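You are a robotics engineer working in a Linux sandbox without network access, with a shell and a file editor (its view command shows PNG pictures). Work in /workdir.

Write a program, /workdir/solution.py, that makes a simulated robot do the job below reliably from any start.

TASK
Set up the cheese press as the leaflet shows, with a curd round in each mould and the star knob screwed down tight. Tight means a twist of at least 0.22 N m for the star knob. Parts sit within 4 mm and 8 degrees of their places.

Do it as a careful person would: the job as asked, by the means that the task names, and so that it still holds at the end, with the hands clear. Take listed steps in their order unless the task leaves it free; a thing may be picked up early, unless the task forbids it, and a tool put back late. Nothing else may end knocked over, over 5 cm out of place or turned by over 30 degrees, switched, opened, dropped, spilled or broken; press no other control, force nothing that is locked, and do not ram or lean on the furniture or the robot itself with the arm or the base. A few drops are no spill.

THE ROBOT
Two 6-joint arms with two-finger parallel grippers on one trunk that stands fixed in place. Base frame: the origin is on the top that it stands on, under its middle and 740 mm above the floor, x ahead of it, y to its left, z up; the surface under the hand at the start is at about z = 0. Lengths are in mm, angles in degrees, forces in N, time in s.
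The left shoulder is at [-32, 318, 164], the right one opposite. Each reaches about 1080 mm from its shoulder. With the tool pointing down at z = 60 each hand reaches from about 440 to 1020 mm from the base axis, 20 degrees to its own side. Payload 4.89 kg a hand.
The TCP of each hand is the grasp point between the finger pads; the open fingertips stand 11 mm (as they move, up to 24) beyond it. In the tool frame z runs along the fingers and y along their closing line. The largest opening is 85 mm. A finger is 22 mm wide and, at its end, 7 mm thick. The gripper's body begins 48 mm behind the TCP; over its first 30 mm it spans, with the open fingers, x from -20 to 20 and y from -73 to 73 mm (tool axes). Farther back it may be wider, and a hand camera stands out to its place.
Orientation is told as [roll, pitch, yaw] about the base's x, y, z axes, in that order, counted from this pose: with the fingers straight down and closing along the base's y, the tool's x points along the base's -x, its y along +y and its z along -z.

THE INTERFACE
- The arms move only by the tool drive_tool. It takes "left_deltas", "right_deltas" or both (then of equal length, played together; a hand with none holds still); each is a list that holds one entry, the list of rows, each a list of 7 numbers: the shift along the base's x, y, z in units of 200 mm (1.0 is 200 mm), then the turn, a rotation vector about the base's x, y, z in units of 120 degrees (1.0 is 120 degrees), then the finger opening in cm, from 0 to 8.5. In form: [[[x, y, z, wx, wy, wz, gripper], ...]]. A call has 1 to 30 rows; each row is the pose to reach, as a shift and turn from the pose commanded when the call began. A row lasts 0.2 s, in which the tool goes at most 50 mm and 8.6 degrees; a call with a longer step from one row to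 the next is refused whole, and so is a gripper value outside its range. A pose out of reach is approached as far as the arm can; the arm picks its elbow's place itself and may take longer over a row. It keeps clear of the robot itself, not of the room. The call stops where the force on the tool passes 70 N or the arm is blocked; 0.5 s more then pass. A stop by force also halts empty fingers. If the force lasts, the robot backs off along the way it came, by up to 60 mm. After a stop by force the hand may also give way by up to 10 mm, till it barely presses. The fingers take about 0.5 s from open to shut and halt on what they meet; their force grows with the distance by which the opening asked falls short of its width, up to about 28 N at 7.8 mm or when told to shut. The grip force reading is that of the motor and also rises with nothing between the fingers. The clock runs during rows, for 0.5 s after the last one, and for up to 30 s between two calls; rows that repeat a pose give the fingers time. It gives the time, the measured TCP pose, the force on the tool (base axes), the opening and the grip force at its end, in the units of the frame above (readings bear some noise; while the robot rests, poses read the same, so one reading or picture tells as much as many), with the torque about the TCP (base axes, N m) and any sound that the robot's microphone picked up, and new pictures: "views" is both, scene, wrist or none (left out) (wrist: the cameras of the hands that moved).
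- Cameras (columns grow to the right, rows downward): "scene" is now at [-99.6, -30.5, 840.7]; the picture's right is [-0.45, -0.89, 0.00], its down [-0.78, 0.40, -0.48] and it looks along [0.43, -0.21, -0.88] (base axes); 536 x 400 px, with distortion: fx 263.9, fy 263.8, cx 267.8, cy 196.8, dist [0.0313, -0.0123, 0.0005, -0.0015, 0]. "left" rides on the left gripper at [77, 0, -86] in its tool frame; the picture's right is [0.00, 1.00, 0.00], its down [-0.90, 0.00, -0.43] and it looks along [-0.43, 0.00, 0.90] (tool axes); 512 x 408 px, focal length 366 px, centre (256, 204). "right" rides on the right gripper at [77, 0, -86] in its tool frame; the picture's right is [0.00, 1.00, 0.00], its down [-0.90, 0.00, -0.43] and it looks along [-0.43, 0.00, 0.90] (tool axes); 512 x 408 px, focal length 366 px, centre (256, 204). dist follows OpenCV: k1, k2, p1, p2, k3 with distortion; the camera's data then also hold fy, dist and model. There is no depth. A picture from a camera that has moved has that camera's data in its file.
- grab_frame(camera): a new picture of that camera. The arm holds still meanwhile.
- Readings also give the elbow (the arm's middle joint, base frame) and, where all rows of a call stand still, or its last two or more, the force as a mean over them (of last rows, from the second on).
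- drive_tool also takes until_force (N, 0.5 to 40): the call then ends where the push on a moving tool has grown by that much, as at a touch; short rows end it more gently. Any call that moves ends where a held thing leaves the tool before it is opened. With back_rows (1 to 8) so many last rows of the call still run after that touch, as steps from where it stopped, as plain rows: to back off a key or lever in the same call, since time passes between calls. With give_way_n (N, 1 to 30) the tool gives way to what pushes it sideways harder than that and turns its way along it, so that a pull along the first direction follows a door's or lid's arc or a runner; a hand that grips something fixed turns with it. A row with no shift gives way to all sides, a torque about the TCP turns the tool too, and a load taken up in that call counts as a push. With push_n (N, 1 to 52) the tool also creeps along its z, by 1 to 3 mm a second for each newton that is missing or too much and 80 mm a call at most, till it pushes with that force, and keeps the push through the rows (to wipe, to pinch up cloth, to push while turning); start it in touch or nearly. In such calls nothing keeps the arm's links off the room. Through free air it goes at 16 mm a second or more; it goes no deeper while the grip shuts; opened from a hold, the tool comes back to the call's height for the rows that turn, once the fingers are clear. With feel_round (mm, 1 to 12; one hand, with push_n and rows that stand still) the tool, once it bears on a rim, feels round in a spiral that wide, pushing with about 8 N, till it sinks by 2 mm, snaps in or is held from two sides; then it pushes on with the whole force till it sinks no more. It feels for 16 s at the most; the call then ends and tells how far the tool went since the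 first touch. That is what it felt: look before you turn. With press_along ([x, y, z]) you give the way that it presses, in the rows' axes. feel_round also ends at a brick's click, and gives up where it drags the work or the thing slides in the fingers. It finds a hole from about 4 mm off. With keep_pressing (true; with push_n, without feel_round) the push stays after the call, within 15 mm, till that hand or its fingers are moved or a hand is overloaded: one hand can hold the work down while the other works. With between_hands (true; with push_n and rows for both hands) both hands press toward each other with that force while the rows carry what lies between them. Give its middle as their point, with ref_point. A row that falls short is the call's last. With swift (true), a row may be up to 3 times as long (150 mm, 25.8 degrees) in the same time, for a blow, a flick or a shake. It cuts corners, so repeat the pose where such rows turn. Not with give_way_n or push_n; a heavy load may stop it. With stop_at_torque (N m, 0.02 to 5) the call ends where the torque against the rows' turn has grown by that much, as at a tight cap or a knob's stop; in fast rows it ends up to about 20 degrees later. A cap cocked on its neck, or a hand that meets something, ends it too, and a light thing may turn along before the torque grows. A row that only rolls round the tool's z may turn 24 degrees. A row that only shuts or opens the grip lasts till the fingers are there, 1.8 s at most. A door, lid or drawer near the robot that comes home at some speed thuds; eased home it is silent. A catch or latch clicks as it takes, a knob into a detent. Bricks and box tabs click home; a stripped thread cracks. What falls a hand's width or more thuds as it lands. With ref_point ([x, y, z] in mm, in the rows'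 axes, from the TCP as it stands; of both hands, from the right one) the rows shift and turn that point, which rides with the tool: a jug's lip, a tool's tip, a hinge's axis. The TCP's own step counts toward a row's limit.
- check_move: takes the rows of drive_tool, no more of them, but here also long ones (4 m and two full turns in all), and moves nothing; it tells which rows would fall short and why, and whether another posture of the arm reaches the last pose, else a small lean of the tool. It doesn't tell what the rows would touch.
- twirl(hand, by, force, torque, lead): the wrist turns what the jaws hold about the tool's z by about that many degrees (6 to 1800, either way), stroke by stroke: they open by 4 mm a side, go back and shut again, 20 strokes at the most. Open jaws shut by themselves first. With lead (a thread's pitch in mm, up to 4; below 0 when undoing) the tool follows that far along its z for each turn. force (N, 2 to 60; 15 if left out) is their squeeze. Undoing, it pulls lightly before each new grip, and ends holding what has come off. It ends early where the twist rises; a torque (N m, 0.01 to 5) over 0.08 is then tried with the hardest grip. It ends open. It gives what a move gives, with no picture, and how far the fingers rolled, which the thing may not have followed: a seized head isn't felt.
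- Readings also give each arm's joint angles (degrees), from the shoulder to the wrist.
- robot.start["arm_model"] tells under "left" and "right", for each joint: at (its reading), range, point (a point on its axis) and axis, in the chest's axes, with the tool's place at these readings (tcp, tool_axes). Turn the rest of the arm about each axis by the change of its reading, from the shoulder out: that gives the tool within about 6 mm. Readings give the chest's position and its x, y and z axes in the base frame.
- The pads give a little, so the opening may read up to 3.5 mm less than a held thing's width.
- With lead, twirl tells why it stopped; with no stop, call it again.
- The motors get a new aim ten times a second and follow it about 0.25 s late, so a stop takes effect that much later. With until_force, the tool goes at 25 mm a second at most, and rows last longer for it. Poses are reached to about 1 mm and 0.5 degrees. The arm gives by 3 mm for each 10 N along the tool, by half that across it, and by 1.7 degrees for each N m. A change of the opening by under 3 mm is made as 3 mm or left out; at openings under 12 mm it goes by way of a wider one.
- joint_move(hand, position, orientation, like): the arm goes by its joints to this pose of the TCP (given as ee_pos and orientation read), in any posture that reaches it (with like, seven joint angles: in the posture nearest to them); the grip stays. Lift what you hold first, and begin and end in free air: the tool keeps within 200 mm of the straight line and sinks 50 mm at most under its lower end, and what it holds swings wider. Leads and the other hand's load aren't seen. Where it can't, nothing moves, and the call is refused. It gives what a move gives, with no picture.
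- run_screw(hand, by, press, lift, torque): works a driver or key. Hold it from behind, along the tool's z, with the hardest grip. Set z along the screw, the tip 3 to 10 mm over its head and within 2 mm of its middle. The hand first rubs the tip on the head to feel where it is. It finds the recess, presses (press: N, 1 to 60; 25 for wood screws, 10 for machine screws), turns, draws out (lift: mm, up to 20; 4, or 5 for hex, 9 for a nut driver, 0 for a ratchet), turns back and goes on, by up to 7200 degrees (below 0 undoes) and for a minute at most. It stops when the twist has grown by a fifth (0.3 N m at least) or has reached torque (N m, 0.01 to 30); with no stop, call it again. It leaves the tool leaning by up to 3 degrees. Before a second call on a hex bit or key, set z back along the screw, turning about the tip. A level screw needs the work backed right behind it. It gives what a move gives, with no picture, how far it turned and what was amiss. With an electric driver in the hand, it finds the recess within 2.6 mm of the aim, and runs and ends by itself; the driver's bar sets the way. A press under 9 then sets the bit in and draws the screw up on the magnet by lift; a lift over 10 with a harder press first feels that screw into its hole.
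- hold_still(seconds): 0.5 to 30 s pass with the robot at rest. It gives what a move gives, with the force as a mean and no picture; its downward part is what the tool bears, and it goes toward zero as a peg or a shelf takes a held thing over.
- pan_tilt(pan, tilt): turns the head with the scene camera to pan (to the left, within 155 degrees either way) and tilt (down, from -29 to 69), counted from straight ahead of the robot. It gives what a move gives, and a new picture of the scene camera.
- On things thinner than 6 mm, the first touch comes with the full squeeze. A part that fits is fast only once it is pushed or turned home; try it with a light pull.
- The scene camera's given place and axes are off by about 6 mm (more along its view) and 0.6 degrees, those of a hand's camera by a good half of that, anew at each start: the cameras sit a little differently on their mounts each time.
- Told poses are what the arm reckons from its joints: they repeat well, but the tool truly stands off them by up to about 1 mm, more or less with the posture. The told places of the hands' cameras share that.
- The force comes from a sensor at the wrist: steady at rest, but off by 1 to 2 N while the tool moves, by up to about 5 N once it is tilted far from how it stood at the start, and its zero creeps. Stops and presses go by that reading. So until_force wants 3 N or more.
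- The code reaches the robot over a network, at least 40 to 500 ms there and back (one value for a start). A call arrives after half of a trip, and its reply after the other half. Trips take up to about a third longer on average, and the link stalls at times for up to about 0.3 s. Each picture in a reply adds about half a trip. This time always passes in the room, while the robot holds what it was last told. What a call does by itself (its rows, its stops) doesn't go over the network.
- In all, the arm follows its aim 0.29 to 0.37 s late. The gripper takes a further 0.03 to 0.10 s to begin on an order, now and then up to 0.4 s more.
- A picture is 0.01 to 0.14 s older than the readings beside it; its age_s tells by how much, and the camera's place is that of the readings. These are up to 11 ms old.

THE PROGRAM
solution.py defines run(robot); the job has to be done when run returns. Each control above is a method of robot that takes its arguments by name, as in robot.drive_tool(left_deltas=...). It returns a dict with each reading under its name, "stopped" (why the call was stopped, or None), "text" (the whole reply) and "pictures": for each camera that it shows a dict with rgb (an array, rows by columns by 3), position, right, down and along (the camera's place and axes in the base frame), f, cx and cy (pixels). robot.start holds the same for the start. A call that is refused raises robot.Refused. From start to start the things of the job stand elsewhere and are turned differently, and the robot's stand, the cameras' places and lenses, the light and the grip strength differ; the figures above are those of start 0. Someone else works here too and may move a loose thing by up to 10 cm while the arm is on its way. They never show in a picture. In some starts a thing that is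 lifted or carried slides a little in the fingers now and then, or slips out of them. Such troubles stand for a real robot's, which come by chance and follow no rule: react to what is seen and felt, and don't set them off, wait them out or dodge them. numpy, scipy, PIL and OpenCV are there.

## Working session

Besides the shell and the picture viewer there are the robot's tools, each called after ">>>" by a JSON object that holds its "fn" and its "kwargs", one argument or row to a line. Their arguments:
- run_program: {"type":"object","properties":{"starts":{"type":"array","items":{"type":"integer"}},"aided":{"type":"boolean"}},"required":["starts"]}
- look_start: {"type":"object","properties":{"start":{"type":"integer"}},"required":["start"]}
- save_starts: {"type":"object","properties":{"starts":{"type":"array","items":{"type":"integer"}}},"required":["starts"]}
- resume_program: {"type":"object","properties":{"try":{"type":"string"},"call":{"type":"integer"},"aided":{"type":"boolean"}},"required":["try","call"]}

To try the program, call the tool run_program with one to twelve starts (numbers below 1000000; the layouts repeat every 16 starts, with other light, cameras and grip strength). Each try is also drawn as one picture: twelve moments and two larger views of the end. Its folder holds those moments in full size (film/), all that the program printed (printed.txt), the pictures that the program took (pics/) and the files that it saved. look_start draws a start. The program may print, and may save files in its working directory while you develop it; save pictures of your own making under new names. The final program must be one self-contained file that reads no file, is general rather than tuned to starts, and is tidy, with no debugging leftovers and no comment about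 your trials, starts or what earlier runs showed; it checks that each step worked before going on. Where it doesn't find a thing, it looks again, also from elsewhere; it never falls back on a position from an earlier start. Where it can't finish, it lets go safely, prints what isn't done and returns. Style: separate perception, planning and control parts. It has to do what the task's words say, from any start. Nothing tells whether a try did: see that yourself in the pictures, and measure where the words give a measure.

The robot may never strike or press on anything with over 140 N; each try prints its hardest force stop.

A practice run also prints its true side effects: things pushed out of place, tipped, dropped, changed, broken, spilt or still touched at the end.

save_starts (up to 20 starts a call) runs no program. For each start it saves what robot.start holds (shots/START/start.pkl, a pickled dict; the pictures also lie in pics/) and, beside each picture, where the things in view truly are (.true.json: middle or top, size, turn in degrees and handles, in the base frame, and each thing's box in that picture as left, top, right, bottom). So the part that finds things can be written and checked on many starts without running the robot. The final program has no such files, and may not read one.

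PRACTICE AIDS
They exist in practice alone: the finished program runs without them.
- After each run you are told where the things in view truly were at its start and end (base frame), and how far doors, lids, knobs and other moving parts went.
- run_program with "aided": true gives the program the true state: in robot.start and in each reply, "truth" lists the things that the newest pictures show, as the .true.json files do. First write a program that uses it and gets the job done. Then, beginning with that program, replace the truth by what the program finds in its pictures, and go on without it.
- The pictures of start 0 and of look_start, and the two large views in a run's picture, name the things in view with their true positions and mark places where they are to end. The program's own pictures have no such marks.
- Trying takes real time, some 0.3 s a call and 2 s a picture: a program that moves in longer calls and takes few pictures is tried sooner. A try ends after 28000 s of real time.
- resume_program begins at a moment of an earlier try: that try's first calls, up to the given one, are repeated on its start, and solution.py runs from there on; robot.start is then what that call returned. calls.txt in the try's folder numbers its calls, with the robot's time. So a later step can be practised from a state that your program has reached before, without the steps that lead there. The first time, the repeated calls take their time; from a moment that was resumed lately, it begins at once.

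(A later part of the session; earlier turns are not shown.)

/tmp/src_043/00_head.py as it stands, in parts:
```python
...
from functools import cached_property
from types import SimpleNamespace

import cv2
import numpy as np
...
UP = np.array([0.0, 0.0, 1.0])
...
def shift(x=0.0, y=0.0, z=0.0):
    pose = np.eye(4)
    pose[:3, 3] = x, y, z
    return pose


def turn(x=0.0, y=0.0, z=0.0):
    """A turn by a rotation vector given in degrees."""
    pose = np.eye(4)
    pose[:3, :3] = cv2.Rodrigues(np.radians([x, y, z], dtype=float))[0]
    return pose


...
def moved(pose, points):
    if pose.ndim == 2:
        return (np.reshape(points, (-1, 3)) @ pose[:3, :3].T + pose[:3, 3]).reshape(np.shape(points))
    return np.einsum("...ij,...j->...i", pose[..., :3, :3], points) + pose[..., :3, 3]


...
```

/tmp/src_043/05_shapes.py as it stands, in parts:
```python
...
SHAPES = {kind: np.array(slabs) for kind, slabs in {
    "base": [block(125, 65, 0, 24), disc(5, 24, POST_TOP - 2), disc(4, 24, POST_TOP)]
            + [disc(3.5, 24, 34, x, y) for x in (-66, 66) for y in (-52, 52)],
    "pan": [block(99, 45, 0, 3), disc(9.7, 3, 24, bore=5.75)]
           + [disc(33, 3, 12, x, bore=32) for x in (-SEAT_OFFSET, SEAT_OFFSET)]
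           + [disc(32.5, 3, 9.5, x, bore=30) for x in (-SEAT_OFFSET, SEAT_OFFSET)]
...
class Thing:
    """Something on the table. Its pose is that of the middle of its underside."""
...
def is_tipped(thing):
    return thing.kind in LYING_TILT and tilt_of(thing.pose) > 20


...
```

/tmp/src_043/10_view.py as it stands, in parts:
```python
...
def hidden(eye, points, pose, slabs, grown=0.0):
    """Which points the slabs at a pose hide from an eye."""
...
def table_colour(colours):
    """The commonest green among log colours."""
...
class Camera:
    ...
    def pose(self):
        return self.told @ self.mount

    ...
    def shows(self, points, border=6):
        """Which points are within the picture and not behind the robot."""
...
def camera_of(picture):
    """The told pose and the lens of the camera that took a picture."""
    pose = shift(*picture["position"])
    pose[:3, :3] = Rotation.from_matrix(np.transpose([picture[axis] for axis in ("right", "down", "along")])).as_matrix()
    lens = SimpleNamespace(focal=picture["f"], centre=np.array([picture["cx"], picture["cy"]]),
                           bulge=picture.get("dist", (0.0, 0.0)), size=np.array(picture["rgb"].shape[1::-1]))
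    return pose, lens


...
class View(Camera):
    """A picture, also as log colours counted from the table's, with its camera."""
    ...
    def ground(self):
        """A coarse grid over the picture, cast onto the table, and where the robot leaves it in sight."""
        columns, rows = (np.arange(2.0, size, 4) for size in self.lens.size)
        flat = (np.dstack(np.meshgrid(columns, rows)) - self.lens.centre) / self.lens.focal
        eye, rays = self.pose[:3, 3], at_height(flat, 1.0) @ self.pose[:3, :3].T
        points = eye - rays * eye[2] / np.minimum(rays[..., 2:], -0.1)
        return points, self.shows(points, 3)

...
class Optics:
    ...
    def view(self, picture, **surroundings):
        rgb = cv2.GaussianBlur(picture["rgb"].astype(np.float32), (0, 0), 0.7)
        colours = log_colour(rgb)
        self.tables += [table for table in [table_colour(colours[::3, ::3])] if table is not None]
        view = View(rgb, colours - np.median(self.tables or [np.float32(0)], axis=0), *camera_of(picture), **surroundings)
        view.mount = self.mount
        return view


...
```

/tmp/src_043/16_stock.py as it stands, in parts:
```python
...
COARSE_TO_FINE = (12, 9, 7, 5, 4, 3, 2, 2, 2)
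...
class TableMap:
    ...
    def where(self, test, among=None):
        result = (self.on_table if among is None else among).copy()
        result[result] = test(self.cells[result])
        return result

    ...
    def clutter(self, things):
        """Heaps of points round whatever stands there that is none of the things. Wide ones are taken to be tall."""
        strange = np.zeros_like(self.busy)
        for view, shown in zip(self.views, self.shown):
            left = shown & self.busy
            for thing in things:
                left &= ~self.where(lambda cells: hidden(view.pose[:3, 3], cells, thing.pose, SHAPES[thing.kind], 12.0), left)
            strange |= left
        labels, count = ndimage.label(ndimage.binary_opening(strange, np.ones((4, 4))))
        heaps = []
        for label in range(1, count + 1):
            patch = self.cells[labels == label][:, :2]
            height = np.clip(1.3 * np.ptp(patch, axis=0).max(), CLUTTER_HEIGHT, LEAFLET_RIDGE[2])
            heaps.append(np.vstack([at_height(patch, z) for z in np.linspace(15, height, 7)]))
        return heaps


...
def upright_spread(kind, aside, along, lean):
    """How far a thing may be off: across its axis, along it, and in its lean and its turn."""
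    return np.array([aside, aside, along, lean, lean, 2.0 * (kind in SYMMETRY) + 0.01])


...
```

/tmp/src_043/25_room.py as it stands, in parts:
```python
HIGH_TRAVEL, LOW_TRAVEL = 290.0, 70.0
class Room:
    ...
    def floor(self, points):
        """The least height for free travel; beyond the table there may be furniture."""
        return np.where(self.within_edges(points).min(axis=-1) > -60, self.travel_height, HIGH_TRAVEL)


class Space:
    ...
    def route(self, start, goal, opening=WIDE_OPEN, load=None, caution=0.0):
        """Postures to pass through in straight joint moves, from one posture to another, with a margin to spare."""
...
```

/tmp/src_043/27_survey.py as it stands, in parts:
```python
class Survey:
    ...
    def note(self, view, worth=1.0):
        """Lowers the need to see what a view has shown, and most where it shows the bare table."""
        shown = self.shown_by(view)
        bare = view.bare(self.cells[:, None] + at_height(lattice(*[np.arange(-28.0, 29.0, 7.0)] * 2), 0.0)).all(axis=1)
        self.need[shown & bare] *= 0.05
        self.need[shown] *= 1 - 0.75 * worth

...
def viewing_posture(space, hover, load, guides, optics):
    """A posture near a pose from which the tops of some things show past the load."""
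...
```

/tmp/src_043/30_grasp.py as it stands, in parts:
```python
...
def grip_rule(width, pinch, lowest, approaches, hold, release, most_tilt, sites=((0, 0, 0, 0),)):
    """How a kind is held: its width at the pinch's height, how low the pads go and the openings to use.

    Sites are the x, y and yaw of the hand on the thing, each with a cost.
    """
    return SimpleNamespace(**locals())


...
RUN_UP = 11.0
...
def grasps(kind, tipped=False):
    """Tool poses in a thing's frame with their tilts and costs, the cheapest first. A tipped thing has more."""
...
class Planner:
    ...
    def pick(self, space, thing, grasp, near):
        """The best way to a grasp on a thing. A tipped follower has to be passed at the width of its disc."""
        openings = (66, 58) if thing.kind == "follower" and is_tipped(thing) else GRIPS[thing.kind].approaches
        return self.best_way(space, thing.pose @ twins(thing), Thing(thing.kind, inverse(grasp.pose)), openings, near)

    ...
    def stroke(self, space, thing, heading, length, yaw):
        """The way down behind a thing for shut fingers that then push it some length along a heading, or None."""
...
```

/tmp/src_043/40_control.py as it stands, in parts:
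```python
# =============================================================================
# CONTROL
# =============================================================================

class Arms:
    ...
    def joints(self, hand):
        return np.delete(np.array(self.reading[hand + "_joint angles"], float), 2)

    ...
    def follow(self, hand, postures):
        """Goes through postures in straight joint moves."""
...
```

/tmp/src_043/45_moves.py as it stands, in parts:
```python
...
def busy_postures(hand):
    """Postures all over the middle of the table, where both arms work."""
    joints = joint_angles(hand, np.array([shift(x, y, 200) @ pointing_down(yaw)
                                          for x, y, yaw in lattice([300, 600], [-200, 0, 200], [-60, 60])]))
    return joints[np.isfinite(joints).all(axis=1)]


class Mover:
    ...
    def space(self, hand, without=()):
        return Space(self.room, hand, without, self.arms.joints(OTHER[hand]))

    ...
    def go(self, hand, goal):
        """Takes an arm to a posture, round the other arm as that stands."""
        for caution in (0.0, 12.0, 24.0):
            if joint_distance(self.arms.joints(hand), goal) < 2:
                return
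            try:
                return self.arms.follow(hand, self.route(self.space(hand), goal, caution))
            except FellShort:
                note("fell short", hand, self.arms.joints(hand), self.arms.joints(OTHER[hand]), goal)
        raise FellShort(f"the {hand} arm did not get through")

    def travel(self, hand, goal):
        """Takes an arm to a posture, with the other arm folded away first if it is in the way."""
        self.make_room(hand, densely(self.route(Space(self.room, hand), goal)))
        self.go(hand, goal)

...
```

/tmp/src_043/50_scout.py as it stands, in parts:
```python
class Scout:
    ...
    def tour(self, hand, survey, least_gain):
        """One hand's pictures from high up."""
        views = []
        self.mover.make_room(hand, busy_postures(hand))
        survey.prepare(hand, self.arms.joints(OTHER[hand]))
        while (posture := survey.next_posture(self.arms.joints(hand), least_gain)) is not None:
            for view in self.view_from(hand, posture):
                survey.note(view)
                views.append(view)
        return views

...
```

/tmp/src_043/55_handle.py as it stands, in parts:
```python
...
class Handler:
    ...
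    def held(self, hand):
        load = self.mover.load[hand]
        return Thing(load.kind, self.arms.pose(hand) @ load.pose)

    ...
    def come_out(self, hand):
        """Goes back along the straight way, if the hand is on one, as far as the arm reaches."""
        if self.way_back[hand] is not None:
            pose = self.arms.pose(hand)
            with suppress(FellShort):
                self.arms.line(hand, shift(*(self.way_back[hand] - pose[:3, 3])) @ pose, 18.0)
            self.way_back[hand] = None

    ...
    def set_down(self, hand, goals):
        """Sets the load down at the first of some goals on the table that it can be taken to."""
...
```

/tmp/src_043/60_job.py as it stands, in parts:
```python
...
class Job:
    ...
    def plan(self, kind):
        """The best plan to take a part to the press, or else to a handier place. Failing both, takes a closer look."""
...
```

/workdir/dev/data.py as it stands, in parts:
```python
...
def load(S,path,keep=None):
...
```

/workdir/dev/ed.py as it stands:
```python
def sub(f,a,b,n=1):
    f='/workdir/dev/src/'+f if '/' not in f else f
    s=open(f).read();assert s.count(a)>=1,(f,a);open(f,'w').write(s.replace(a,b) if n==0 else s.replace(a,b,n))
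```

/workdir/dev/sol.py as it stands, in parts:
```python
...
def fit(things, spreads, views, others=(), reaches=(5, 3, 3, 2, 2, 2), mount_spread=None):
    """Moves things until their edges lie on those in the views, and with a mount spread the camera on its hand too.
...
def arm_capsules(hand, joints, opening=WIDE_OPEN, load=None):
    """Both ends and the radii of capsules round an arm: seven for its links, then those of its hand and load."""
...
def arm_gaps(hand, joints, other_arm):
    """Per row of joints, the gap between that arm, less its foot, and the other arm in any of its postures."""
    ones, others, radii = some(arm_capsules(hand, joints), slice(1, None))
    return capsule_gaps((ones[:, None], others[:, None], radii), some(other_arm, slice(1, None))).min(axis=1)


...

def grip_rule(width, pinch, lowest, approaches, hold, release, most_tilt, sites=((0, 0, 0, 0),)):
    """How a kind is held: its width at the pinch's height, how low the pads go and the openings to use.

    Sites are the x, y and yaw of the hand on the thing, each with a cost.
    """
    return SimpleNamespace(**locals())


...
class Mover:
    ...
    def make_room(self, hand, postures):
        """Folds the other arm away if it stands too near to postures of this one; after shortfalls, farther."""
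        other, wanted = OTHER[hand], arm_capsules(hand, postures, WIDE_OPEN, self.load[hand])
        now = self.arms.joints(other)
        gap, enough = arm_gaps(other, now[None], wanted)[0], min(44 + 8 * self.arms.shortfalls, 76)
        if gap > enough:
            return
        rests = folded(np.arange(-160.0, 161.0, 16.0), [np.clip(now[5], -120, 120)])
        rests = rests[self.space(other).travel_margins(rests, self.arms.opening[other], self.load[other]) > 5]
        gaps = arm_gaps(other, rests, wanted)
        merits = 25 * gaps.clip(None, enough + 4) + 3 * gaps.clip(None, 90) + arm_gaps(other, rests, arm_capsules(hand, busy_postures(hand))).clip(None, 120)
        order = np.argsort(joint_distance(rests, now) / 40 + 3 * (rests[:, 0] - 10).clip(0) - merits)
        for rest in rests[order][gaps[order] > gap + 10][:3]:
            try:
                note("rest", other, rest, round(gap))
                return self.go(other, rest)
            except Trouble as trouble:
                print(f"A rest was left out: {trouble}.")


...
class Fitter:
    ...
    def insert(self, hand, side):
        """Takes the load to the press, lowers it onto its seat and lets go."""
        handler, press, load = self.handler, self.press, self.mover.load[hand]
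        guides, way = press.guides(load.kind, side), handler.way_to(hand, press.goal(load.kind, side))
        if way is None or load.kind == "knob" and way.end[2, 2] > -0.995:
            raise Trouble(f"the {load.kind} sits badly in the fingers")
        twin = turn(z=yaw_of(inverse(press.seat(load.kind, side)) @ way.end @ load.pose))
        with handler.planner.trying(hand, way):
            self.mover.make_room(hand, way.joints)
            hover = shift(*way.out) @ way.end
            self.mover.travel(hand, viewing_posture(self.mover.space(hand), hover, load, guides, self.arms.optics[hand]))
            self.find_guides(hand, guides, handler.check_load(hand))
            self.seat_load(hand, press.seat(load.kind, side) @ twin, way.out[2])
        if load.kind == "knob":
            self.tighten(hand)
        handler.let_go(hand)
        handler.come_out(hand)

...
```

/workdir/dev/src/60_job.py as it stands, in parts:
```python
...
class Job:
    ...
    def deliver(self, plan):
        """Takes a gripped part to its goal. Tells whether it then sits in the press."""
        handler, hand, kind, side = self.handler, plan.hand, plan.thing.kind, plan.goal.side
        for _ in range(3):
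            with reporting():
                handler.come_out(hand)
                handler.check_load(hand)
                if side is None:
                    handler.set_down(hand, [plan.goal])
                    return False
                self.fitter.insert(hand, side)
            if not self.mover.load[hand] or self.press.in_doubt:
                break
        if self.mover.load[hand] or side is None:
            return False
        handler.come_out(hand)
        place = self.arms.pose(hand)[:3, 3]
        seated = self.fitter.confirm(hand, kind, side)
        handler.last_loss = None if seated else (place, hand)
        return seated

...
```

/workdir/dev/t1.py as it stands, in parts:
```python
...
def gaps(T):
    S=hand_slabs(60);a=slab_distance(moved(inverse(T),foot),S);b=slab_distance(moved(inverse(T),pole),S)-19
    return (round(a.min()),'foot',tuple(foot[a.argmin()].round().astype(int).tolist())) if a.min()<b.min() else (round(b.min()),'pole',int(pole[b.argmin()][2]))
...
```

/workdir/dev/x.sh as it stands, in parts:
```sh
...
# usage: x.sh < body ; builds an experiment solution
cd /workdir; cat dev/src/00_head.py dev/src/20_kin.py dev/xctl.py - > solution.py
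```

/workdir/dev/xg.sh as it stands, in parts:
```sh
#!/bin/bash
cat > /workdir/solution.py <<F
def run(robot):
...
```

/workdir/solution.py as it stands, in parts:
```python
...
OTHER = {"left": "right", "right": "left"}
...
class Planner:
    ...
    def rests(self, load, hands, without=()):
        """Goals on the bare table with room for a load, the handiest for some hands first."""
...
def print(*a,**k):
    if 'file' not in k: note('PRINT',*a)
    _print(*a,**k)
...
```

```bash
cd /workdir/dev; cat src/14_search.py src/27_survey.py
```

```text
# =============================================================================
# PERCEPTION: searching pictures for the things
# =============================================================================

WOOD, PALE = ((0.41, -0.2, -0.1), (0.17, 0.2, 0.8)), ((0.2, 0.11, 0.25), (0.11, 0.11, 0.8))
COLOURS = {  # the usual log colour, counted from the table's, and how far it may be off
    "leaflet": PALE, "base": PALE, "board": PALE, "mould": ((0.18, 0.09, 0.1), (0.11, 0.11, 0.9)),
    "pan": ((0.18, 0.14, 0.0), (0.11, 0.12, 1.5)), "spring": ((0.15, 0.12, -0.2), (0.12, 0.12, 1.5)),
    "slate": ((0.16, 0.18, -0.7), (0.11, 0.13, 0.55)), "knob": ((0.18, 0.15, -0.9), (0.11, 0.13, 0.55)),
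    "curd": ((0.22, 0.02, 0.45), (0.11, 0.1, 0.55)), "washer": ((0.4, -0.7, 0.0), (0.25, 0.45, 1.5)),
    "bar": WOOD, "follower": WOOD}
SEARCH_STEPS = {"leaflet": (12.0, 3.0), "base": (6.0, 3.0), "pan": (5.0, 4.0), "board": (5.0, 4.0),
                "slate": (5.0, 4.0), "bar": (4.0, 4.0), "knob": (2.5, 15.0), "spring": (2.5, 15.0),
                "washer": (2.5, 360.0), **dict.fromkeys(("mould", "curd", "follower"), (3.0, 360.0))}
SYMMETRY = {"leaflet": 360.0, "knob": 60.0, **dict.fromkeys(("base", "pan", "board", "slate", "bar"), 180.0)}
SUPPORTS = ("slate", "board")


def spacing_for(kind):
    return SEARCH_STEPS[kind][0]


def colour_likeness(colours, kind):
    off = (colours - np.float32(COLOURS[kind][0])) / np.float32(COLOURS[kind][1])
    return 1 / (1 + dot(off, off) ** 3)


def thinned(points, count):
    return points[np.linspace(0, len(points) - 1, min(count, len(points))).astype(int)]


def sketch(kind, rest):
    """Edge points and tangents that show from most places above a thing at rest, and points within its body."""
    eye, body = 1e4 * rest[2, :3], SKINS[kind] * (0.85, 0.85, 1)
    if kind == "leaflet":
        corners = np.array([LEAFLET_FOOT, LEAFLET_RIDGE, LEAFLET_RIDGE * (-1, 1, 1), LEAFLET_FOOT * (-1, 1, 1)])
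        sides = np.roll(corners, -1, axis=0) - corners
        points = np.vstack([corners + share * sides for share in np.linspace(0.04, 0.96, 14)])
        middle = corners.mean(axis=0)
        body = np.vstack([middle + share * (points[::3] - middle) for share in (0.4, 0.92)])
        return points, np.tile(unit(sides), (14, 1)), body
    if kind == "spring":
        rings = [fixed_edges(np.array([disc(radius, z, 29)]), 6.0) for radius, z in ((9.9, 2), (7.2, 20), (9.9, 11))]
        points, tangents = map(np.vstack, zip(*rings))
        body = SKINS[kind] * (0.7, 0.7, 1)
    else:
        sides = [silhouettes(SHAPES[kind], eye, EDGE_SPACING[kind])] if rest[2, 2] < 0.9 else []
        points, tangents = map(np.vstack, zip(EDGES[kind], *sides))
        shown = (moved(rest, points)[:, 2] > 2) & ~hidden(eye, points + 0.2 * unit(eye), np.eye(4), SHAPES[kind], -0.3)
        points, tangents = thinned(points[shown], 60), thinned(tangents[shown], 60)
    return moved(rest, points), tangents @ rest[:3, :3].T, moved(rest, thinned(body[body[:, 2] < 60], 29))


def attitudes(kind):
    """The ways in which a kind may rest, with their sketches, the turns to try and how readily each is believed."""
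    ways = [(np.eye(4), SYMMETRY.get(kind, 1.0), SEARCH_STEPS[kind][1], 1.0)]
    if kind in LYING_TILT:
        ways.append((grounded(kind, turn(y=LYING_TILT[kind])), 180.0 if kind in REVERSIBLE else 360.0, 15.0,
                     1.0 if kind == "spring" else 0.8))
    front = unit(np.cross((1, 0, 0), LEAFLET_RIDGE - LEAFLET_FOOT)) if kind == "leaflet" else UP
    return [SimpleNamespace(rest=rest, sketch=sketch(kind, rest), front=front, credit=credit,
                            turns=[turn(z=yaw) for yaw in np.arange(0.0, period, step)])
            for rest, period, step, credit in ways]


ATTITUDES = {kind: attitudes(kind) for kind in SHAPES}


def clear_sight(view, known):
    """An image that is one where neither the robot nor a known thing is in the way of the table.

    The leaflet is given a wide berth towards its top, so that nothing printed there is taken for a part.
    """
    (ground, clear), eye = view.ground, view.pose[:3, 3]
    clear = clear.copy()
    for thing in known:
        if thing.kind not in SUPPORTS:
            slabs = SHAPES[thing.kind]
            near = clear & behind_capsules(eye, ground, [np.array([part]) for part in thing.capsule()])
            clear[near] = ~hidden(eye, ground[near], thing.pose, slabs, 3 + 0.1 * slabs[:, 6] * (thing.kind == "leaflet"))
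    return cv2.resize(clear.astype(np.float32), tuple(view.lens.size))


def evidence(view, kind, spacing, known):
    """An image of the edges' doubled directions, the likeness to a kind's colour, and the clear sight."""
    scale = float(view.lens.focal / view.pose[2, 3])

    def blurred(image, millimetres):
        return cv2.GaussianBlur(image, (0, 0), millimetres * scale)

    rgb = blurred(view.rgb, 0.45 * spacing)
    across, down = (cv2.Sobel(rgb, -1, *order, scale=0.45 * spacing * scale / 8) for order in ((1, 0), (0, 1)))
    wide, high, slant = dot(across, across), dot(down, down), dot(across, down)
    strength = wide + high + (0.04 * (rgb[..., 1] + 25)) ** 2
    likeness, clear = colour_likeness(view.colours, kind), clear_sight(view, known)
    if kind == "spring":  # a small patch where slopes of brightness cancel each other, as they do across wires
        slopes = np.dstack(np.gradient(blurred(view.colours[..., 2], 0.3))) * scale * clear[..., None]
        mean = blurred(slopes, 3.5)
        wiry = blurred(np.sqrt(dot(slopes, slopes)), 3.5) - np.sqrt(dot(mean, mean))
        wiry = cv2.morphologyEx(wiry ** 2 / (wiry ** 2 + 0.04 ** 2), cv2.MORPH_OPEN,
                                cv2.getStructuringElement(cv2.MORPH_ELLIPSE, (2 * round(7 * scale) + 1,) * 2))
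        likeness = (2 * wiry - 3 * blurred(wiry, 25.0)).clip(0) * (0.5 + 0.5 * blurred(likeness, 3.0))
    return cv2.merge([clear * (wide - high) / strength, clear * 2 * slant / strength, clear * likeness, clear])


def edge_support(view, image, spots, turned, points, tangents):
    """Per spot, how well turned edges lie along those in an image of evidence, and how much of them is in sight."""
    pixels, normals = image_normals(view, spots + moved(turned, points)[:, None], moved(turned, tangents)[:, None])
    values, (across, down) = sample(image, pixels), np.moveaxis(normals, -1, 0)
    agreement = values[..., 0] * (across ** 2 - down ** 2) + 2 * values[..., 1] * across * down
    return agreement.mean(axis=0), values[..., 3].mean(axis=0)


def ratings(view, image, spots, attitude):
    """Per spot and turn, how well a thing in some attitude fits an image of evidence, and how much of it is in sight."""
    points, tangents, body = attitude.sketch
    scores, sights = np.zeros((2, len(spots), len(attitude.turns)), np.float32)

    def averaged(rows, offsets):
        return sample(image, view.pixels(spots[rows] + offsets[:, None])).mean(axis=0).T[2:]

    sizes = np.ptp(body[:, :2], axis=0)
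    colour, sight = averaged(slice(None), thinned(body, 9) * (*np.full(2, 0.8 * sizes.min() / sizes.max()), 1))
    sights[:], hopeful = sight[:, None], np.flatnonzero((sight > 0.4) & (colour > 0.45 * sight))
    for index, turned in enumerate(attitude.turns):
        colour, sight = averaged(hopeful, moved(turned, body))
        rows, colour = hopeful[colour > 0.5 * sight], (colour / (sight + 0.03))[colour > 0.5 * sight]
        agreement, sights[rows, index] = edge_support(view, image, spots[rows], turned, points, tangents)
        scores[rows, index] = attitude.credit * colour * agreement / (sights[rows, index] + 0.1)
        sights[:, index] *= (view.pose[:3, 3] - spots - moved(turned, body[0])) @ moved(turned, attitude.front) > 90
    return scores, sights


def aligned(thing, views):
    """A large upright thing, moved a little to where the views show the most of its outline."""
    points, tangents, _ = ATTITUDES[thing.kind][0].sketch
    spots = at_height(lattice(*[np.arange(-40.0, 41.0, 4.0)] * 2), 0.0) + thing.pose[:3, 3]
    turns = [turn(z=yaw_of(thing.pose) + yaw) for yaw in np.arange(-6.0, 6.1, 1.5)]
    support = np.zeros((len(turns), len(spots)))
    for view in views:
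        image = evidence(view, thing.kind, 10.0, [])
        support += [edge_support(view, image, spots, turned, points, tangents)[0] for turned in turns]
    turned, spot = np.unravel_index(support.argmax(), support.shape)
    return Thing(thing.kind, shift(*spots[spot]) @ turns[turned])


def on_ground(cells, known):
    """Cells as points on the table, or on the slate or the board where they lie over one."""
    spots = at_height(cells, 0.0)
    for thing in known:
        if thing.kind in SUPPORTS:
            slab = SHAPES[thing.kind][0]
            spots[plan_distance(moved(inverse(thing.pose), spots), slab) < 0, 2] = slab[6]
    return spots


def resting_spots(cells, kind, known):
    """The cells, raised onto what they lie over, where the known things leave room for a thing's middle."""
    spots, free = on_ground(cells, known), np.ones(len(cells), bool)
    for thing in known:
        local = moved(inverse(thing.pose), spots)[:, :2]
        slabs = SHAPES[thing.kind][int(thing.kind in SUPPORTS and kind not in SUPPORTS):]
        if len(slabs):
            free &= slab_distance(at_height(local, slabs[0, 5] + 1), slabs) > 0.6 * SKINS[kind][:, 1].max()
    return spots[free]


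def peaks(scores, sights, spots, spacing, apart, count):
    """The most promising spots and turns, some way apart, each with the score on which the views agree."""
    best, total, weight = np.zeros((3, *scores.shape[1:]), np.float32)
    for score, sight in zip(scores, sights):
        best, total, weight = np.maximum(best, score * np.sqrt(sight)), total + score * sight ** 2, weight + sight ** 2
    promise, found = best + 2 * total / (weight + 0.1), []
    while promise.size and promise.max() > 0.05 and len(found) < count:
        spot, turned = np.unravel_index(promise.argmax(), promise.shape)
        distances, weights = np.linalg.norm(spots - spots[spot], axis=1), sights[:, spot, turned].astype(float) ** 2
        near = scores[:, distances < 8 + spacing].take(turned + np.arange(-1, 2), axis=2, mode="wrap")
        found.append((weights @ near.max(axis=(1, 2)) / (weights.sum() + 0.1), spot, turned))
        promise[distances < apart] = 0
    return found


def search(kind, views, cells, known, count=1):
    """The likeliest places of a kind of thing among some cells, best first, as pairs of a score and a thing."""
    spacing, spots, found = spacing_for(kind), resting_spots(cells, kind, known), []
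    tables = [np.zeros((2, len(views), len(spots), len(attitude.turns)), np.float16) for attitude in ATTITUDES[kind]]
    for index, view in enumerate(views):
        framed = np.flatnonzero((np.abs(view.pixels(spots) - view.lens.centre) < view.lens.centre + 20).all(axis=1))
        if len(framed):
            image = evidence(view, kind, spacing, known)
            for table, attitude in zip(tables, ATTITUDES[kind]):
                table[:, index, framed] = ratings(view, image, spots[framed], attitude)
    for table, attitude in zip(tables, ATTITUDES[kind]):
        for score, spot, turned in peaks(*table, spots, spacing, elbow_room(kind), count + 6):
            found.append((score, Thing(kind, shift(*spots[spot]) @ attitude.turns[turned] @ attitude.rest)))
    return sorted(found, key=lambda pair: -pair[0])


def elbow_room(kind):
    """The least distance between the middles of two things of a kind."""
    return min(40.0, 1.5 * SKINS[kind][:, 1].max())
class Survey:
    """Chooses high viewpoints, one after another, until the table has been seen all over."""

    def __init__(self, room, optics):
        self.room, self.optics = room, optics
        steps = np.arange(-1200.0, 1201.0, 30.0)
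        cells = at_height(lattice(steps, steps), 0.0)
        from_feet = np.min([np.linalg.norm((cells - FOOT[hand])[:, :2], axis=1) for hand in HANDS], axis=0)
        on_table = room.within_edges(cells).min(axis=1) > 20
        self.cells = cells[on_table & (from_feet > 95) & (from_feet < 950) & (np.hypot(*cells.T[:2]) > 55)]
        self.need = np.ones(len(self.cells))
        self.joints, self.shown = np.zeros((0, 6)), np.zeros((0, len(self.cells)))

    def shown_by(self, camera):
        return camera.shows(self.cells + 10 * UP, 25) & camera.shows(self.cells + 40 * UP, 15)

    def note(self, view, worth=1.0):
        """Lowers the need to see what a view has shown, and most where it shows the bare table."""
        shown = self.shown_by(view)
        bare = view.bare(self.cells[:, None] + at_height(lattice(*[np.arange(-28.0, 29.0, 7.0)] * 2), 0.0)).all(axis=1)
        self.need[shown & bare] *= 0.05
        self.need[shown] *= 1 - 0.75 * worth

    def prepare(self, hand, other_joints):
        """Lists the postures that look down from high up, and which cells each one shows."""
        spots = self.cells[(self.cells[:, :2] % 90 == 0).all(axis=1)]
        tools = np.array([shift(x, y, 335.0) @ pointing_down(yaw + 30 * (index % 2), 25.0)
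                          for index, (x, y, _) in enumerate(spots) for yaw in range(0, 360, 60)])
        joints = joint_angles(hand, tools)
        free = Space(self.room, hand, other_joints=other_joints).travel_margins(joints) > 18
        ones, others, radii = some(arm_capsules(hand, joints[free]), slice(0, 3))
        other_ones, other_others, _ = some(arm_capsules(OTHER[hand], other_joints), slice(0, 3))
        cameras = [Camera(tool @ self.optics[hand].camera_in_tool, self.optics[hand].lens, tool,
                          capsules=[(one, other, radii), (other_ones[0], other_others[0], radii)])
                   for tool, one, other in zip(tools[free], ones, others)]
        self.joints = joints[free]
        self.shown = np.reshape([self.shown_by(camera) for camera in cameras], (-1, len(self.cells)))

    def next_posture(self, now, least_gain):
        """The posture most worth a picture, if one is left."""
        gains = self.shown @ self.need
        if not (gains > least_gain).any():
            return None
        best = np.argmax(np.where(gains > least_gain, gains / (joint_distance(self.joints, now) + 1200), 0))
        self.shown[joint_distance(self.joints, self.joints[best]) < 100] = False
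        return self.joints[best]


def postures_round(space, thing):
    """Postures that look at a thing from all round, from near and far, in the order of the wrist's roll."""
    top, postures = (*thing.middle[:2], thing.points()[:, 2].max()), []
    for sector in range(6):
        tools = np.array([shift(*top) @ pointing_down(60 * sector + yaw) @ shift(-aside, 0, -height)
                          for height in ((70.0, 110.0), (150.0, 110.0))[sector % 2]
                          for aside in (35.0, 0.0, 70.0) for yaw in (0, 20, -20)])
        joints = joint_angles(space.hand, tools)
        postures += list(joints[space.travel_margins(joints) > 5][:1])
    return np.reshape(sorted(postures, key=lambda posture: posture[5]), (-1, 6))


def calibration_postures(space, things):
    """Postures round the first of the large things that can be looked at from nearly all sides."""
    best = np.zeros((0, 6))
    large = [thing for kind in INVENTORY if kind != "leaflet" for thing in things if thing.kind == kind]
    for thing in large[:5]:
        if len(best) < 5:
            best = max(best, postures_round(space, thing), key=len)
    return best


def viewing_posture(space, hover, load, guides, optics):
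    """A posture near a pose from which the tops of some things show past the load."""
    tops = np.vstack([thinned(moved(guide.pose, points[points[:, 2] > points[:, 2].max() - 13]), 20)
                      for guide in guides for points in [EDGES[guide.kind][0]]])
    offsets = lattice([0.0, -35.0, -70.0], [0.0, -30.0, 30.0, -60.0, 60.0])
    ahead = unit(hover[:3, 0] * (1, 1, 0))
    tools = np.array([shift(*(x * ahead + y * np.cross(UP, ahead))) @ hover for x, y in offsets])
    joints, merits = joint_angles(space.hand, tools), -np.linalg.norm(offsets, axis=1) / 400
    for index, tool in enumerate(tools):
        camera = Camera(tool @ optics.camera_in_tool, optics.lens, tool, GRIPS[load.kind].width)
        merits[index] += np.mean(camera.shows(tops, 30) & ~hidden(camera.pose[:3, 3], tops, tool @ load.pose, SHAPES[load.kind], 8.0))
    margins = space.travel_margins(joints, GRIPS[load.kind].width, load)
    return joints[np.argmax(merits - 10 * (margins < min(0, margins[0])))]
```

```bash
cd /workdir/dev; export OMP_NUM_THREADS=1 OPENBLAS_NUM_THREADS=1; python3 - <<'E'
from ed import sub
import re
sub('27_survey.py','def note(self, view, worth=1.0)','def mark(self, view, worth=1.0)')
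sub('50_scout.py','survey.note(','survey.mark(',0)
sub('45_moves.py','''            try:
                return self.arms.follow(hand, self.route(self.space(hand), goal, caution))
            except FellShort:
                note("fell short", hand, self.arms.joints(hand), self.arms.joints(OTHER[hand]), goal)
''','''            with suppress(FellShort):
                return self.arms.follow(hand, self.route(self.space(hand), goal, caution))
''')
sub('60_job.py','handler.set_down(hand, [plan.goal])','handler.set_down(hand, [plan.goal, *self.planner.rests(self.mover.load[hand], [hand])])')
def head(f,t):
    s=open('src/'+f).read()
    open('src/'+f,'w').write('# '+'='*77+'\n# '+t+'\n# '+'='*77+'\n\n'+s)
head('25_room.py','PLANNING: the room, and routes through it')
head('27_survey.py','PLANNING: where to look from')
head('45_moves.py','CONTROL: moving about the room')
head('50_scout.py','CONTROL: looking round')
head('55_handle.py','CONTROL: handling and fitting the parts')
sub('40_control.py','# CONTROL\n','# CONTROL: the arms, the fingers and the cameras\n')
E
cat > build.py <<'E'
"""build.py [extra files...] : joins dev/src/*.py (and extras) into solution.py ; -o path to write elsewhere ; without extras and -o the notes are stripped"""
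import glob,sys,re
a=sys.argv[1:];out='/workdir/solution.py';final=not a or '--final' in a
if '--final' in a: a.remove('--final')
if '-o' in a: i=a.index('-o');out=a[i+1];del a[i:i+2]
parts=[open(f).read().strip('\n') for f in sorted(glob.glob('/workdir/dev/src/*.py'))+a]
text='\n\n\n'.join(parts)+'\n'
if final: text=re.sub(r'(?m)^ *note\(.*\n','',text)
open(out,'w').write(text)
E
python3 build.py --final -o /tmp/final.py; wc -l /tmp/final.py; grep -n "note" /tmp/final.py; awk 'length>120{print FILENAME":"FNR": "$0}' src/*.py | grep -v ": *note("; python3 - <<'E'
import ast,collections,re
src=open('/tmp/final.py').read();t=ast.parse(src)
names=collections.Counter(re.findall(r'[A-Za-z_]\w*',src))
for n in ast.walk(t):
    if isinstance(n,(ast.FunctionDef,ast.ClassDef)) and names[n.name]<2: print('unused def',n.name)
    if isinstance(n,ast.Name) and isinstance(n.ctx,ast.Store) and names[n.id]<2: print('unused name',n.id)
    if isinstance(n,ast.Attribute) and isinstance(n.ctx,ast.Store) and names[n.attr]<2: print('unused attr',n.attr)
    if isinstance(n,ast.FunctionDef):
        loads={m.id for m in ast.walk(n) if isinstance(m,ast.Name) and isinstance(m.ctx,ast.Load)}
        stores={m.id for m in ast.walk(n) if isinstance(m,ast.Name) and isinstance(m.ctx,ast.Store)}|{a.arg for a in n.args.args}
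        u=stores-loads-{'_','self'}
        if u: print(n.name,'unused',u)
E
```

```text
2438 /tmp/final.py
src/05_shapes.py:45: EDGE_SPACING = {kind: float(np.clip((slabs[:, 2] + slabs[:, 4]).max() / 12, 1.2, 4.0)) for kind, slabs in SHAPES.items()}
src/10_view.py:97:     pose[:3, :3] = Rotation.from_matrix(np.transpose([picture[axis] for axis in ("right", "down", "along")])).as_matrix()
src/10_view.py:145:         view = View(rgb, colours - np.median(self.tables or [np.float32(0)], axis=0), *camera_of(picture), **surroundings)
src/14_search.py:80:             clear[near] = ~hidden(eye, ground[near], thing.pose, slabs, 3 + 0.1 * slabs[:, 6] * (thing.kind == "leaflet"))
src/14_search.py:115:     """Per spot and turn, how well a thing in some attitude fits an image of evidence, and how much of it is in sight."""
src/16_stock.py:50:                 left &= ~self.where(lambda cells: hidden(view.pose[:3, 3], cells, thing.pose, SHAPES[thing.kind], 12.0), left)
src/16_stock.py:240:     shares = [fit([part], [upright_spread(kind, 2.0, 0.7, 0.5)], views, things, COARSE_TO_FINE[2:])[0] for part in parts]
src/25_room.py:83:         heights = np.min([(ends[..., 2] - radii - self.room.floor(ends)).min(axis=1) for ends in (ones, others)], axis=0)
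src/27_survey.py:85:         merits[index] += np.mean(camera.shows(tops, 30) & ~hidden(camera.pose[:3, 3], tops, tool @ load.pose, SHAPES[load.kind], 8.0))
src/30_grasp.py:35:     ways = [(rule.pinch, rule.pinch - rule.lowest, tilt, tilt) for tilt in range(-rule.most_tilt, rule.most_tilt + 1, 15)]
src/30_grasp.py:83:     rise = max((clear_of or LOW_TRAVEL) + 12 + radius - moved(end, np.array(ends))[:, 2].min(), LOW_TRAVEL + 32 - end[2, 3])
src/30_grasp.py:152:                  for grasp in grasps(thing.kind, is_tipped(thing)) if (pick := self.pick(space, thing, grasp, postures[hand]))]
src/30_grasp.py:208:         way = SimpleNamespace(end=end, out=(LOW_TRAVEL + 50 - end[2, 3]) * UP, push=(length + RUN_UP) * along, opening=0.0)
src/30_grasp.py:223:             track = [Thing(thing.kind, shift(*turn(z=heading)[:3, 0] * gone) @ thing.pose) for gone in np.linspace(0, length, 6)]
src/30_grasp.py:228:                      for space in spaces for yaw in (0, 90, -90) if (way := self.stroke(space, thing, heading, length, yaw))]
src/45_moves.py:64:         merits = 25 * gaps.clip(None, enough + 4) + 3 * gaps.clip(None, 90) + arm_gaps(other, rests, arm_capsules(hand, busy_postures(hand))).clip(None, 120)
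src/55_handle.py:92:         """Closes the fingers on a thing. A curd is squeezed in the smallest steps, until the grip is light and steady."""
src/55_handle.py:200:             self.mover.travel(hand, viewing_posture(self.mover.space(hand), hover, load, guides, self.arms.optics[hand]))
grip_rule unused {'lowest', 'approaches', 'pinch', 'sites', 'hold', 'most_tilt', 'width', 'release'}
unused def run
```

```bash
cd /workdir/dev; export OMP_NUM_THREADS=1 OPENBLAS_NUM_THREADS=1; python3 - <<'E'
from ed import sub
sub('05_shapes.py','''EDGE_SPACING = {kind: float(np.clip((slabs[:, 2] + slabs[:, 4]).max() / 12, 1.2, 4.0)) for kind, slabs in SHAPES.items()}''',
'''EDGE_SPACING = {kind: np.clip((slabs[:, 2] + slabs[:, 4]).max() / 12, 1.2, 4.0) for kind, slabs in SHAPES.items()}''')
sub('10_view.py','''    pose = shift(*picture["position"])
    pose[:3, :3] = Rotation.from_matrix(np.transpose([picture[axis] for axis in ("right", "down", "along")])).as_matrix()
''','''    pose, axes = shift(*picture["position"]), np.transpose([picture["right"], picture["down"], picture["along"]])
    pose[:3, :3] = Rotation.from_matrix(axes).as_matrix()
''')
sub('10_view.py','''        self.tables += [table for table in [table_colour(colours[::3, ::3])] if table is not None]
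        view = View(rgb, colours - np.median(self.tables or [np.float32(0)], axis=0), *camera_of(picture), **surroundings)
''','''        if (table := table_colour(colours[::3, ::3])) is not None:
            self.tables.append(table)
        if self.tables:
            colours -= np.median(self.tables, axis=0)
        view = View(rgb, colours, *camera_of(picture), **surroundings)
''')
sub('14_search.py','''            clear[near] = ~hidden(eye, ground[near], thing.pose, slabs, 3 + 0.1 * slabs[:, 6] * (thing.kind == "leaflet"))
''','''            berth = 3 + 0.1 * slabs[:, 6] * (thing.kind == "leaflet")
            clear[near] = ~hidden(eye, ground[near], thing.pose, slabs, berth)
''')
sub('14_search.py','Per spot and turn, how well a thing in some attitude fits an image of evidence, and how much of it is in sight.','Per spot and turn, how well a thing in some attitude fits an image of evidence, and how much of it shows.')
sub('16_stock.py','''            left = shown & self.busy
            for thing in things:
                left &= ~self.where(lambda cells: hidden(view.pose[:3, 3], cells, thing.pose, SHAPES[thing.kind], 12.0), left)
''','''            left, eye = shown & self.busy, view.pose[:3, 3]
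            for thing in things:
                left &= ~self.where(lambda cells: hidden(eye, cells, thing.pose, SHAPES[thing.kind], 12.0), left)
''')
sub('16_stock.py','''    shares = [fit([part], [upright_spread(kind, 2.0, 0.7, 0.5)], views, things, COARSE_TO_FINE[2:])[0] for part in parts]
''','''    spread = upright_spread(kind, 2.0, 0.7, 0.5)
    shares = [fit([part], [spread], views, things, COARSE_TO_FINE[2:])[0] for part in parts]
''')
sub('25_room.py','''        heights = np.min([(ends[..., 2] - radii - self.room.floor(ends)).min(axis=1) for ends in (ones, others)], axis=0)
''','''        heights = np.min([ends[..., 2] - radii - self.room.floor(ends) for ends in (ones, others)], axis=(0, 2))
''')
sub('27_survey.py','''        merits[index] += np.mean(camera.shows(tops, 30) & ~hidden(camera.pose[:3, 3], tops, tool @ load.pose, SHAPES[load.kind], 8.0))
''','''        behind_load = hidden(camera.pose[:3, 3], tops, tool @ load.pose, SHAPES[load.kind], 8.0)
        merits[index] += np.mean(camera.shows(tops, 30) & ~behind_load)
''')
sub('30_grasp.py','''    ways = [(rule.pinch, rule.pinch - rule.lowest, tilt, tilt) for tilt in range(-rule.most_tilt, rule.most_tilt + 1, 15)]
''','''    tilts = range(-rule.most_tilt, rule.most_tilt + 1, 15)
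    ways = [(rule.pinch, rule.pinch - rule.lowest, tilt, tilt) for tilt in tilts]
''')
sub('30_grasp.py','''    rise = max((clear_of or LOW_TRAVEL) + 12 + radius - moved(end, np.array(ends))[:, 2].min(), LOW_TRAVEL + 32 - end[2, 3])
''','''    lowest = moved(end, np.array(ends))[:, 2].min() - radius
    rise = max((clear_of or LOW_TRAVEL) + 12 - lowest, LOW_TRAVEL + 32 - end[2, 3])
''')
sub('30_grasp.py','''                 for grasp in grasps(thing.kind, is_tipped(thing)) if (pick := self.pick(space, thing, grasp, postures[hand]))]
''','''                 for grasp in grasps(thing.kind, is_tipped(thing))
                 if (pick := self.pick(space, thing, grasp, postures[hand]))]
''')
sub('30_grasp.py','''        way = SimpleNamespace(end=end, out=(LOW_TRAVEL + 50 - end[2, 3]) * UP, push=(length + RUN_UP) * along, opening=0.0)
''','''        way = SimpleNamespace(end=end, out=(LOW_TRAVEL + 50 - end[2, 3]) * UP, push=(length + RUN_UP) * along,
                              opening=0.0)
''')
sub('30_grasp.py','''            track = [Thing(thing.kind, shift(*turn(z=heading)[:3, 0] * gone) @ thing.pose) for gone in np.linspace(0, length, 6)]
''','''            along = turn(z=heading)[:3, 0]
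            track = [Thing(thing.kind, shift(*gone * along) @ thing.pose) for gone in np.linspace(0, length, 6)]
''')
sub('30_grasp.py','''                     for space in spaces for yaw in (0, 90, -90) if (way := self.stroke(space, thing, heading, length, yaw))]
''','''                     for space in spaces for yaw in (0, 90, -90)
                     if (way := self.stroke(space, thing, heading, length, yaw))]
''')
sub('45_moves.py','''        gaps = arm_gaps(other, rests, wanted)
        merits = 25 * gaps.clip(None, enough + 4) + 3 * gaps.clip(None, 90) + arm_gaps(other, rests, arm_capsules(hand, busy_postures(hand))).clip(None, 120)
''','''        gaps = arm_gaps(other, rests, wanted)
        later_gaps = arm_gaps(other, rests, arm_capsules(hand, busy_postures(hand)))
        merits = 25 * gaps.clip(None, enough + 4) + 3 * gaps.clip(None, 90) + later_gaps.clip(None, 120)
''')
sub('55_handle.py','Closes the fingers on a thing. A curd is squeezed in the smallest steps, until the grip is light and steady.','Closes the fingers on a thing; on a curd in the smallest steps, until the grip is light and steady.')
sub('55_handle.py','''            hover = shift(*way.out) @ way.end
            self.mover.travel(hand, viewing_posture(self.mover.space(hand), hover, load, guides, self.arms.optics[hand]))
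''','''            hover, optics = shift(*way.out) @ way.end, self.arms.optics[hand]
            self.mover.travel(hand, viewing_posture(self.mover.space(hand), hover, load, guides, optics))
''')
sub('30_grasp.py','''def grip_rule(width, pinch, lowest, approaches, hold, release, most_tilt, sites=((0, 0, 0, 0),)):
    """How a kind is held: its width at the pinch's height, how low the pads go and the openings to use.

    Sites are the x, y and yaw of the hand on the thing, each with a cost.
    """
    return SimpleNamespace(**locals())
''','''class Grip(NamedTuple):
    """How a kind of thing is held."""
    width: float  # its width between the pads
    pinch: float  # the height on it about which the hand may tilt
    lowest: float  # how low on it the pads go
    approaches: tuple  # openings with which to come down on it, the roomiest first
    hold: float  # the opening asked while it is held
    release: float  # the opening that lets it go
    most_tilt: int
    sites: tuple = ((0, 0, 0, 0),)  # the x, y and yaw of the hand on it, each with a cost
''')
sub('30_grasp.py','grip_rule(','Grip(',0)
sub('00_head.py','from types import SimpleNamespace\n','from types import SimpleNamespace\nfrom typing import NamedTuple\n')
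E
sed -i 's/^\(         "[a-z]*": Grip(\)/\1/' src/30_grasp.py; awk 'length>120{print FILENAME":"FNR": "$0}' src/*.py | grep -v ": *note("; python3 build.py -o sol.py; python3 t25.py 042_start46 | cut -c1-150; cat t9.py | head -30; timeout 300 python3 t9.py 3 2>&1 | tail -14 | cut -c1-150
```

```text
042_start46 250 reach True [ 287.5 -357.5    9.7] -> [ 275.8 -360.     9.7] 15 90 [0.61, 0.63, 0.67, 0.56, 0.33]
042_start46 252 reach True [ 275.8 -360.     9.7] -> [ 273.5 -361.4    9.7] 5 90 [0.63, 0.68, 0.62, 0.23, 0.52]
042_start46 254 reach True [ 273.5 -361.4    9.7] -> [ 275.8 -361.     9.7] 180 90 [0.7, 0.67, 0.58, 0.67]
042_start46 257 take True ('down', np.float64(0.69), array([-7. ,  0. ,  0.1]))
042_start46 261 reach True [ 275.8 -361.     9.7] -> [ 278.4 -363.3    9.7] 179 90 [0.59, 0.62, 0.37, 0.52, 0.23]
042_start46 264 take True ('down', np.float64(0.52), array([-0.3,  0.6,  0. ]))
import sol as S,numpy as np,sys,time
for k in dir(S): globals()[k]=getattr(S,k)
exec(open('aid_truth.py').read());exec(open('aid.py').read())
def bare(room):
    st=np.arange(-1290.,1291,30);c=S.lattice(st,st);c=c[room.within_edges(c).min(1)>20]
    return c[np.min([np.linalg.norm(c-FOOT[h][:2],axis=1) for h in HANDS],0)>130]
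def desc(p): return f"{p.hand[0].upper()}{p.grasp.tilt or ''}"+(f"c{p.grasp.cost:.0f}" if p.thing.kind in('pan','bar') else '')+f"[{p.pick.gap:.0f}{'s' if p.pick.opening!=GRIPS[p.thing.kind].approaches[0] else ''};{p.place.gap:.0f};{p.merit:.0f}]"
def sim(room):
    room.bare_cells=bare(room);press=Press();press.base=room.all('base')[0];pl=Planner(room);out=[]
    post={h:folded([40 if h=='left' else 0],[0])[0] for h in HANDS}
    for kind in STEPS:
        loose=[t for t in room.all(kind) if t not in press.parts.values()];d=kind[:3]+':'
        if not loose: out.append(d+'absent');press.parts[kind,press.sides(kind)[0]]=Thing(kind,press.seat(kind,press.sides(kind)[0]));continue
        for _ in range(3):
            P=[p for t in loose for side in press.sides(kind) for p in [pl.direct(t,press.goal(kind,side),post)] if p]
            if P:
                p=max(P,key=lambda p:p.merit);d+=desc(p);t,side=p.thing,p.goal.side;break
            side=press.sides(kind)[0];t=loose[0]
            p=pl.staged(t,press.goal(kind,side),post)
            if not p: d+='FAIL';break
            d+=desc(p)+'>';t.pose=p.place.end@inverse(p.grasp.pose)
        t.pose=press.seat(kind,side);press.parts[kind,side]=t;out.append(d)
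    return out
if __name__=='__main__' or True:
  for s in map(int,sys.argv[1:]):
    t0=time.time();out=sim(layout_room(s));print(s,f'{time.time()-t0:.0f}s',' '.join(out),flush=True)
3 4s pan:Lc0[10;7;49] mou:L[30;9;68] mou:L[30;9;65] cur:R[30;20;71] cur:R[30;20;64] fol:L[30;19;72] fol:R[30;16;67] bar:Lc24[30;12;27] spr:R-45.0[3;5;
```

```bash
cd /workdir/dev; python3 build.py log.py; rm -rf /tmp/src_044; cp -r src /tmp/src_044; rm -rf ../runs/02[0-9]_*/pics ../runs/01[0-9]_*/pics
```

```text
(no output)
```

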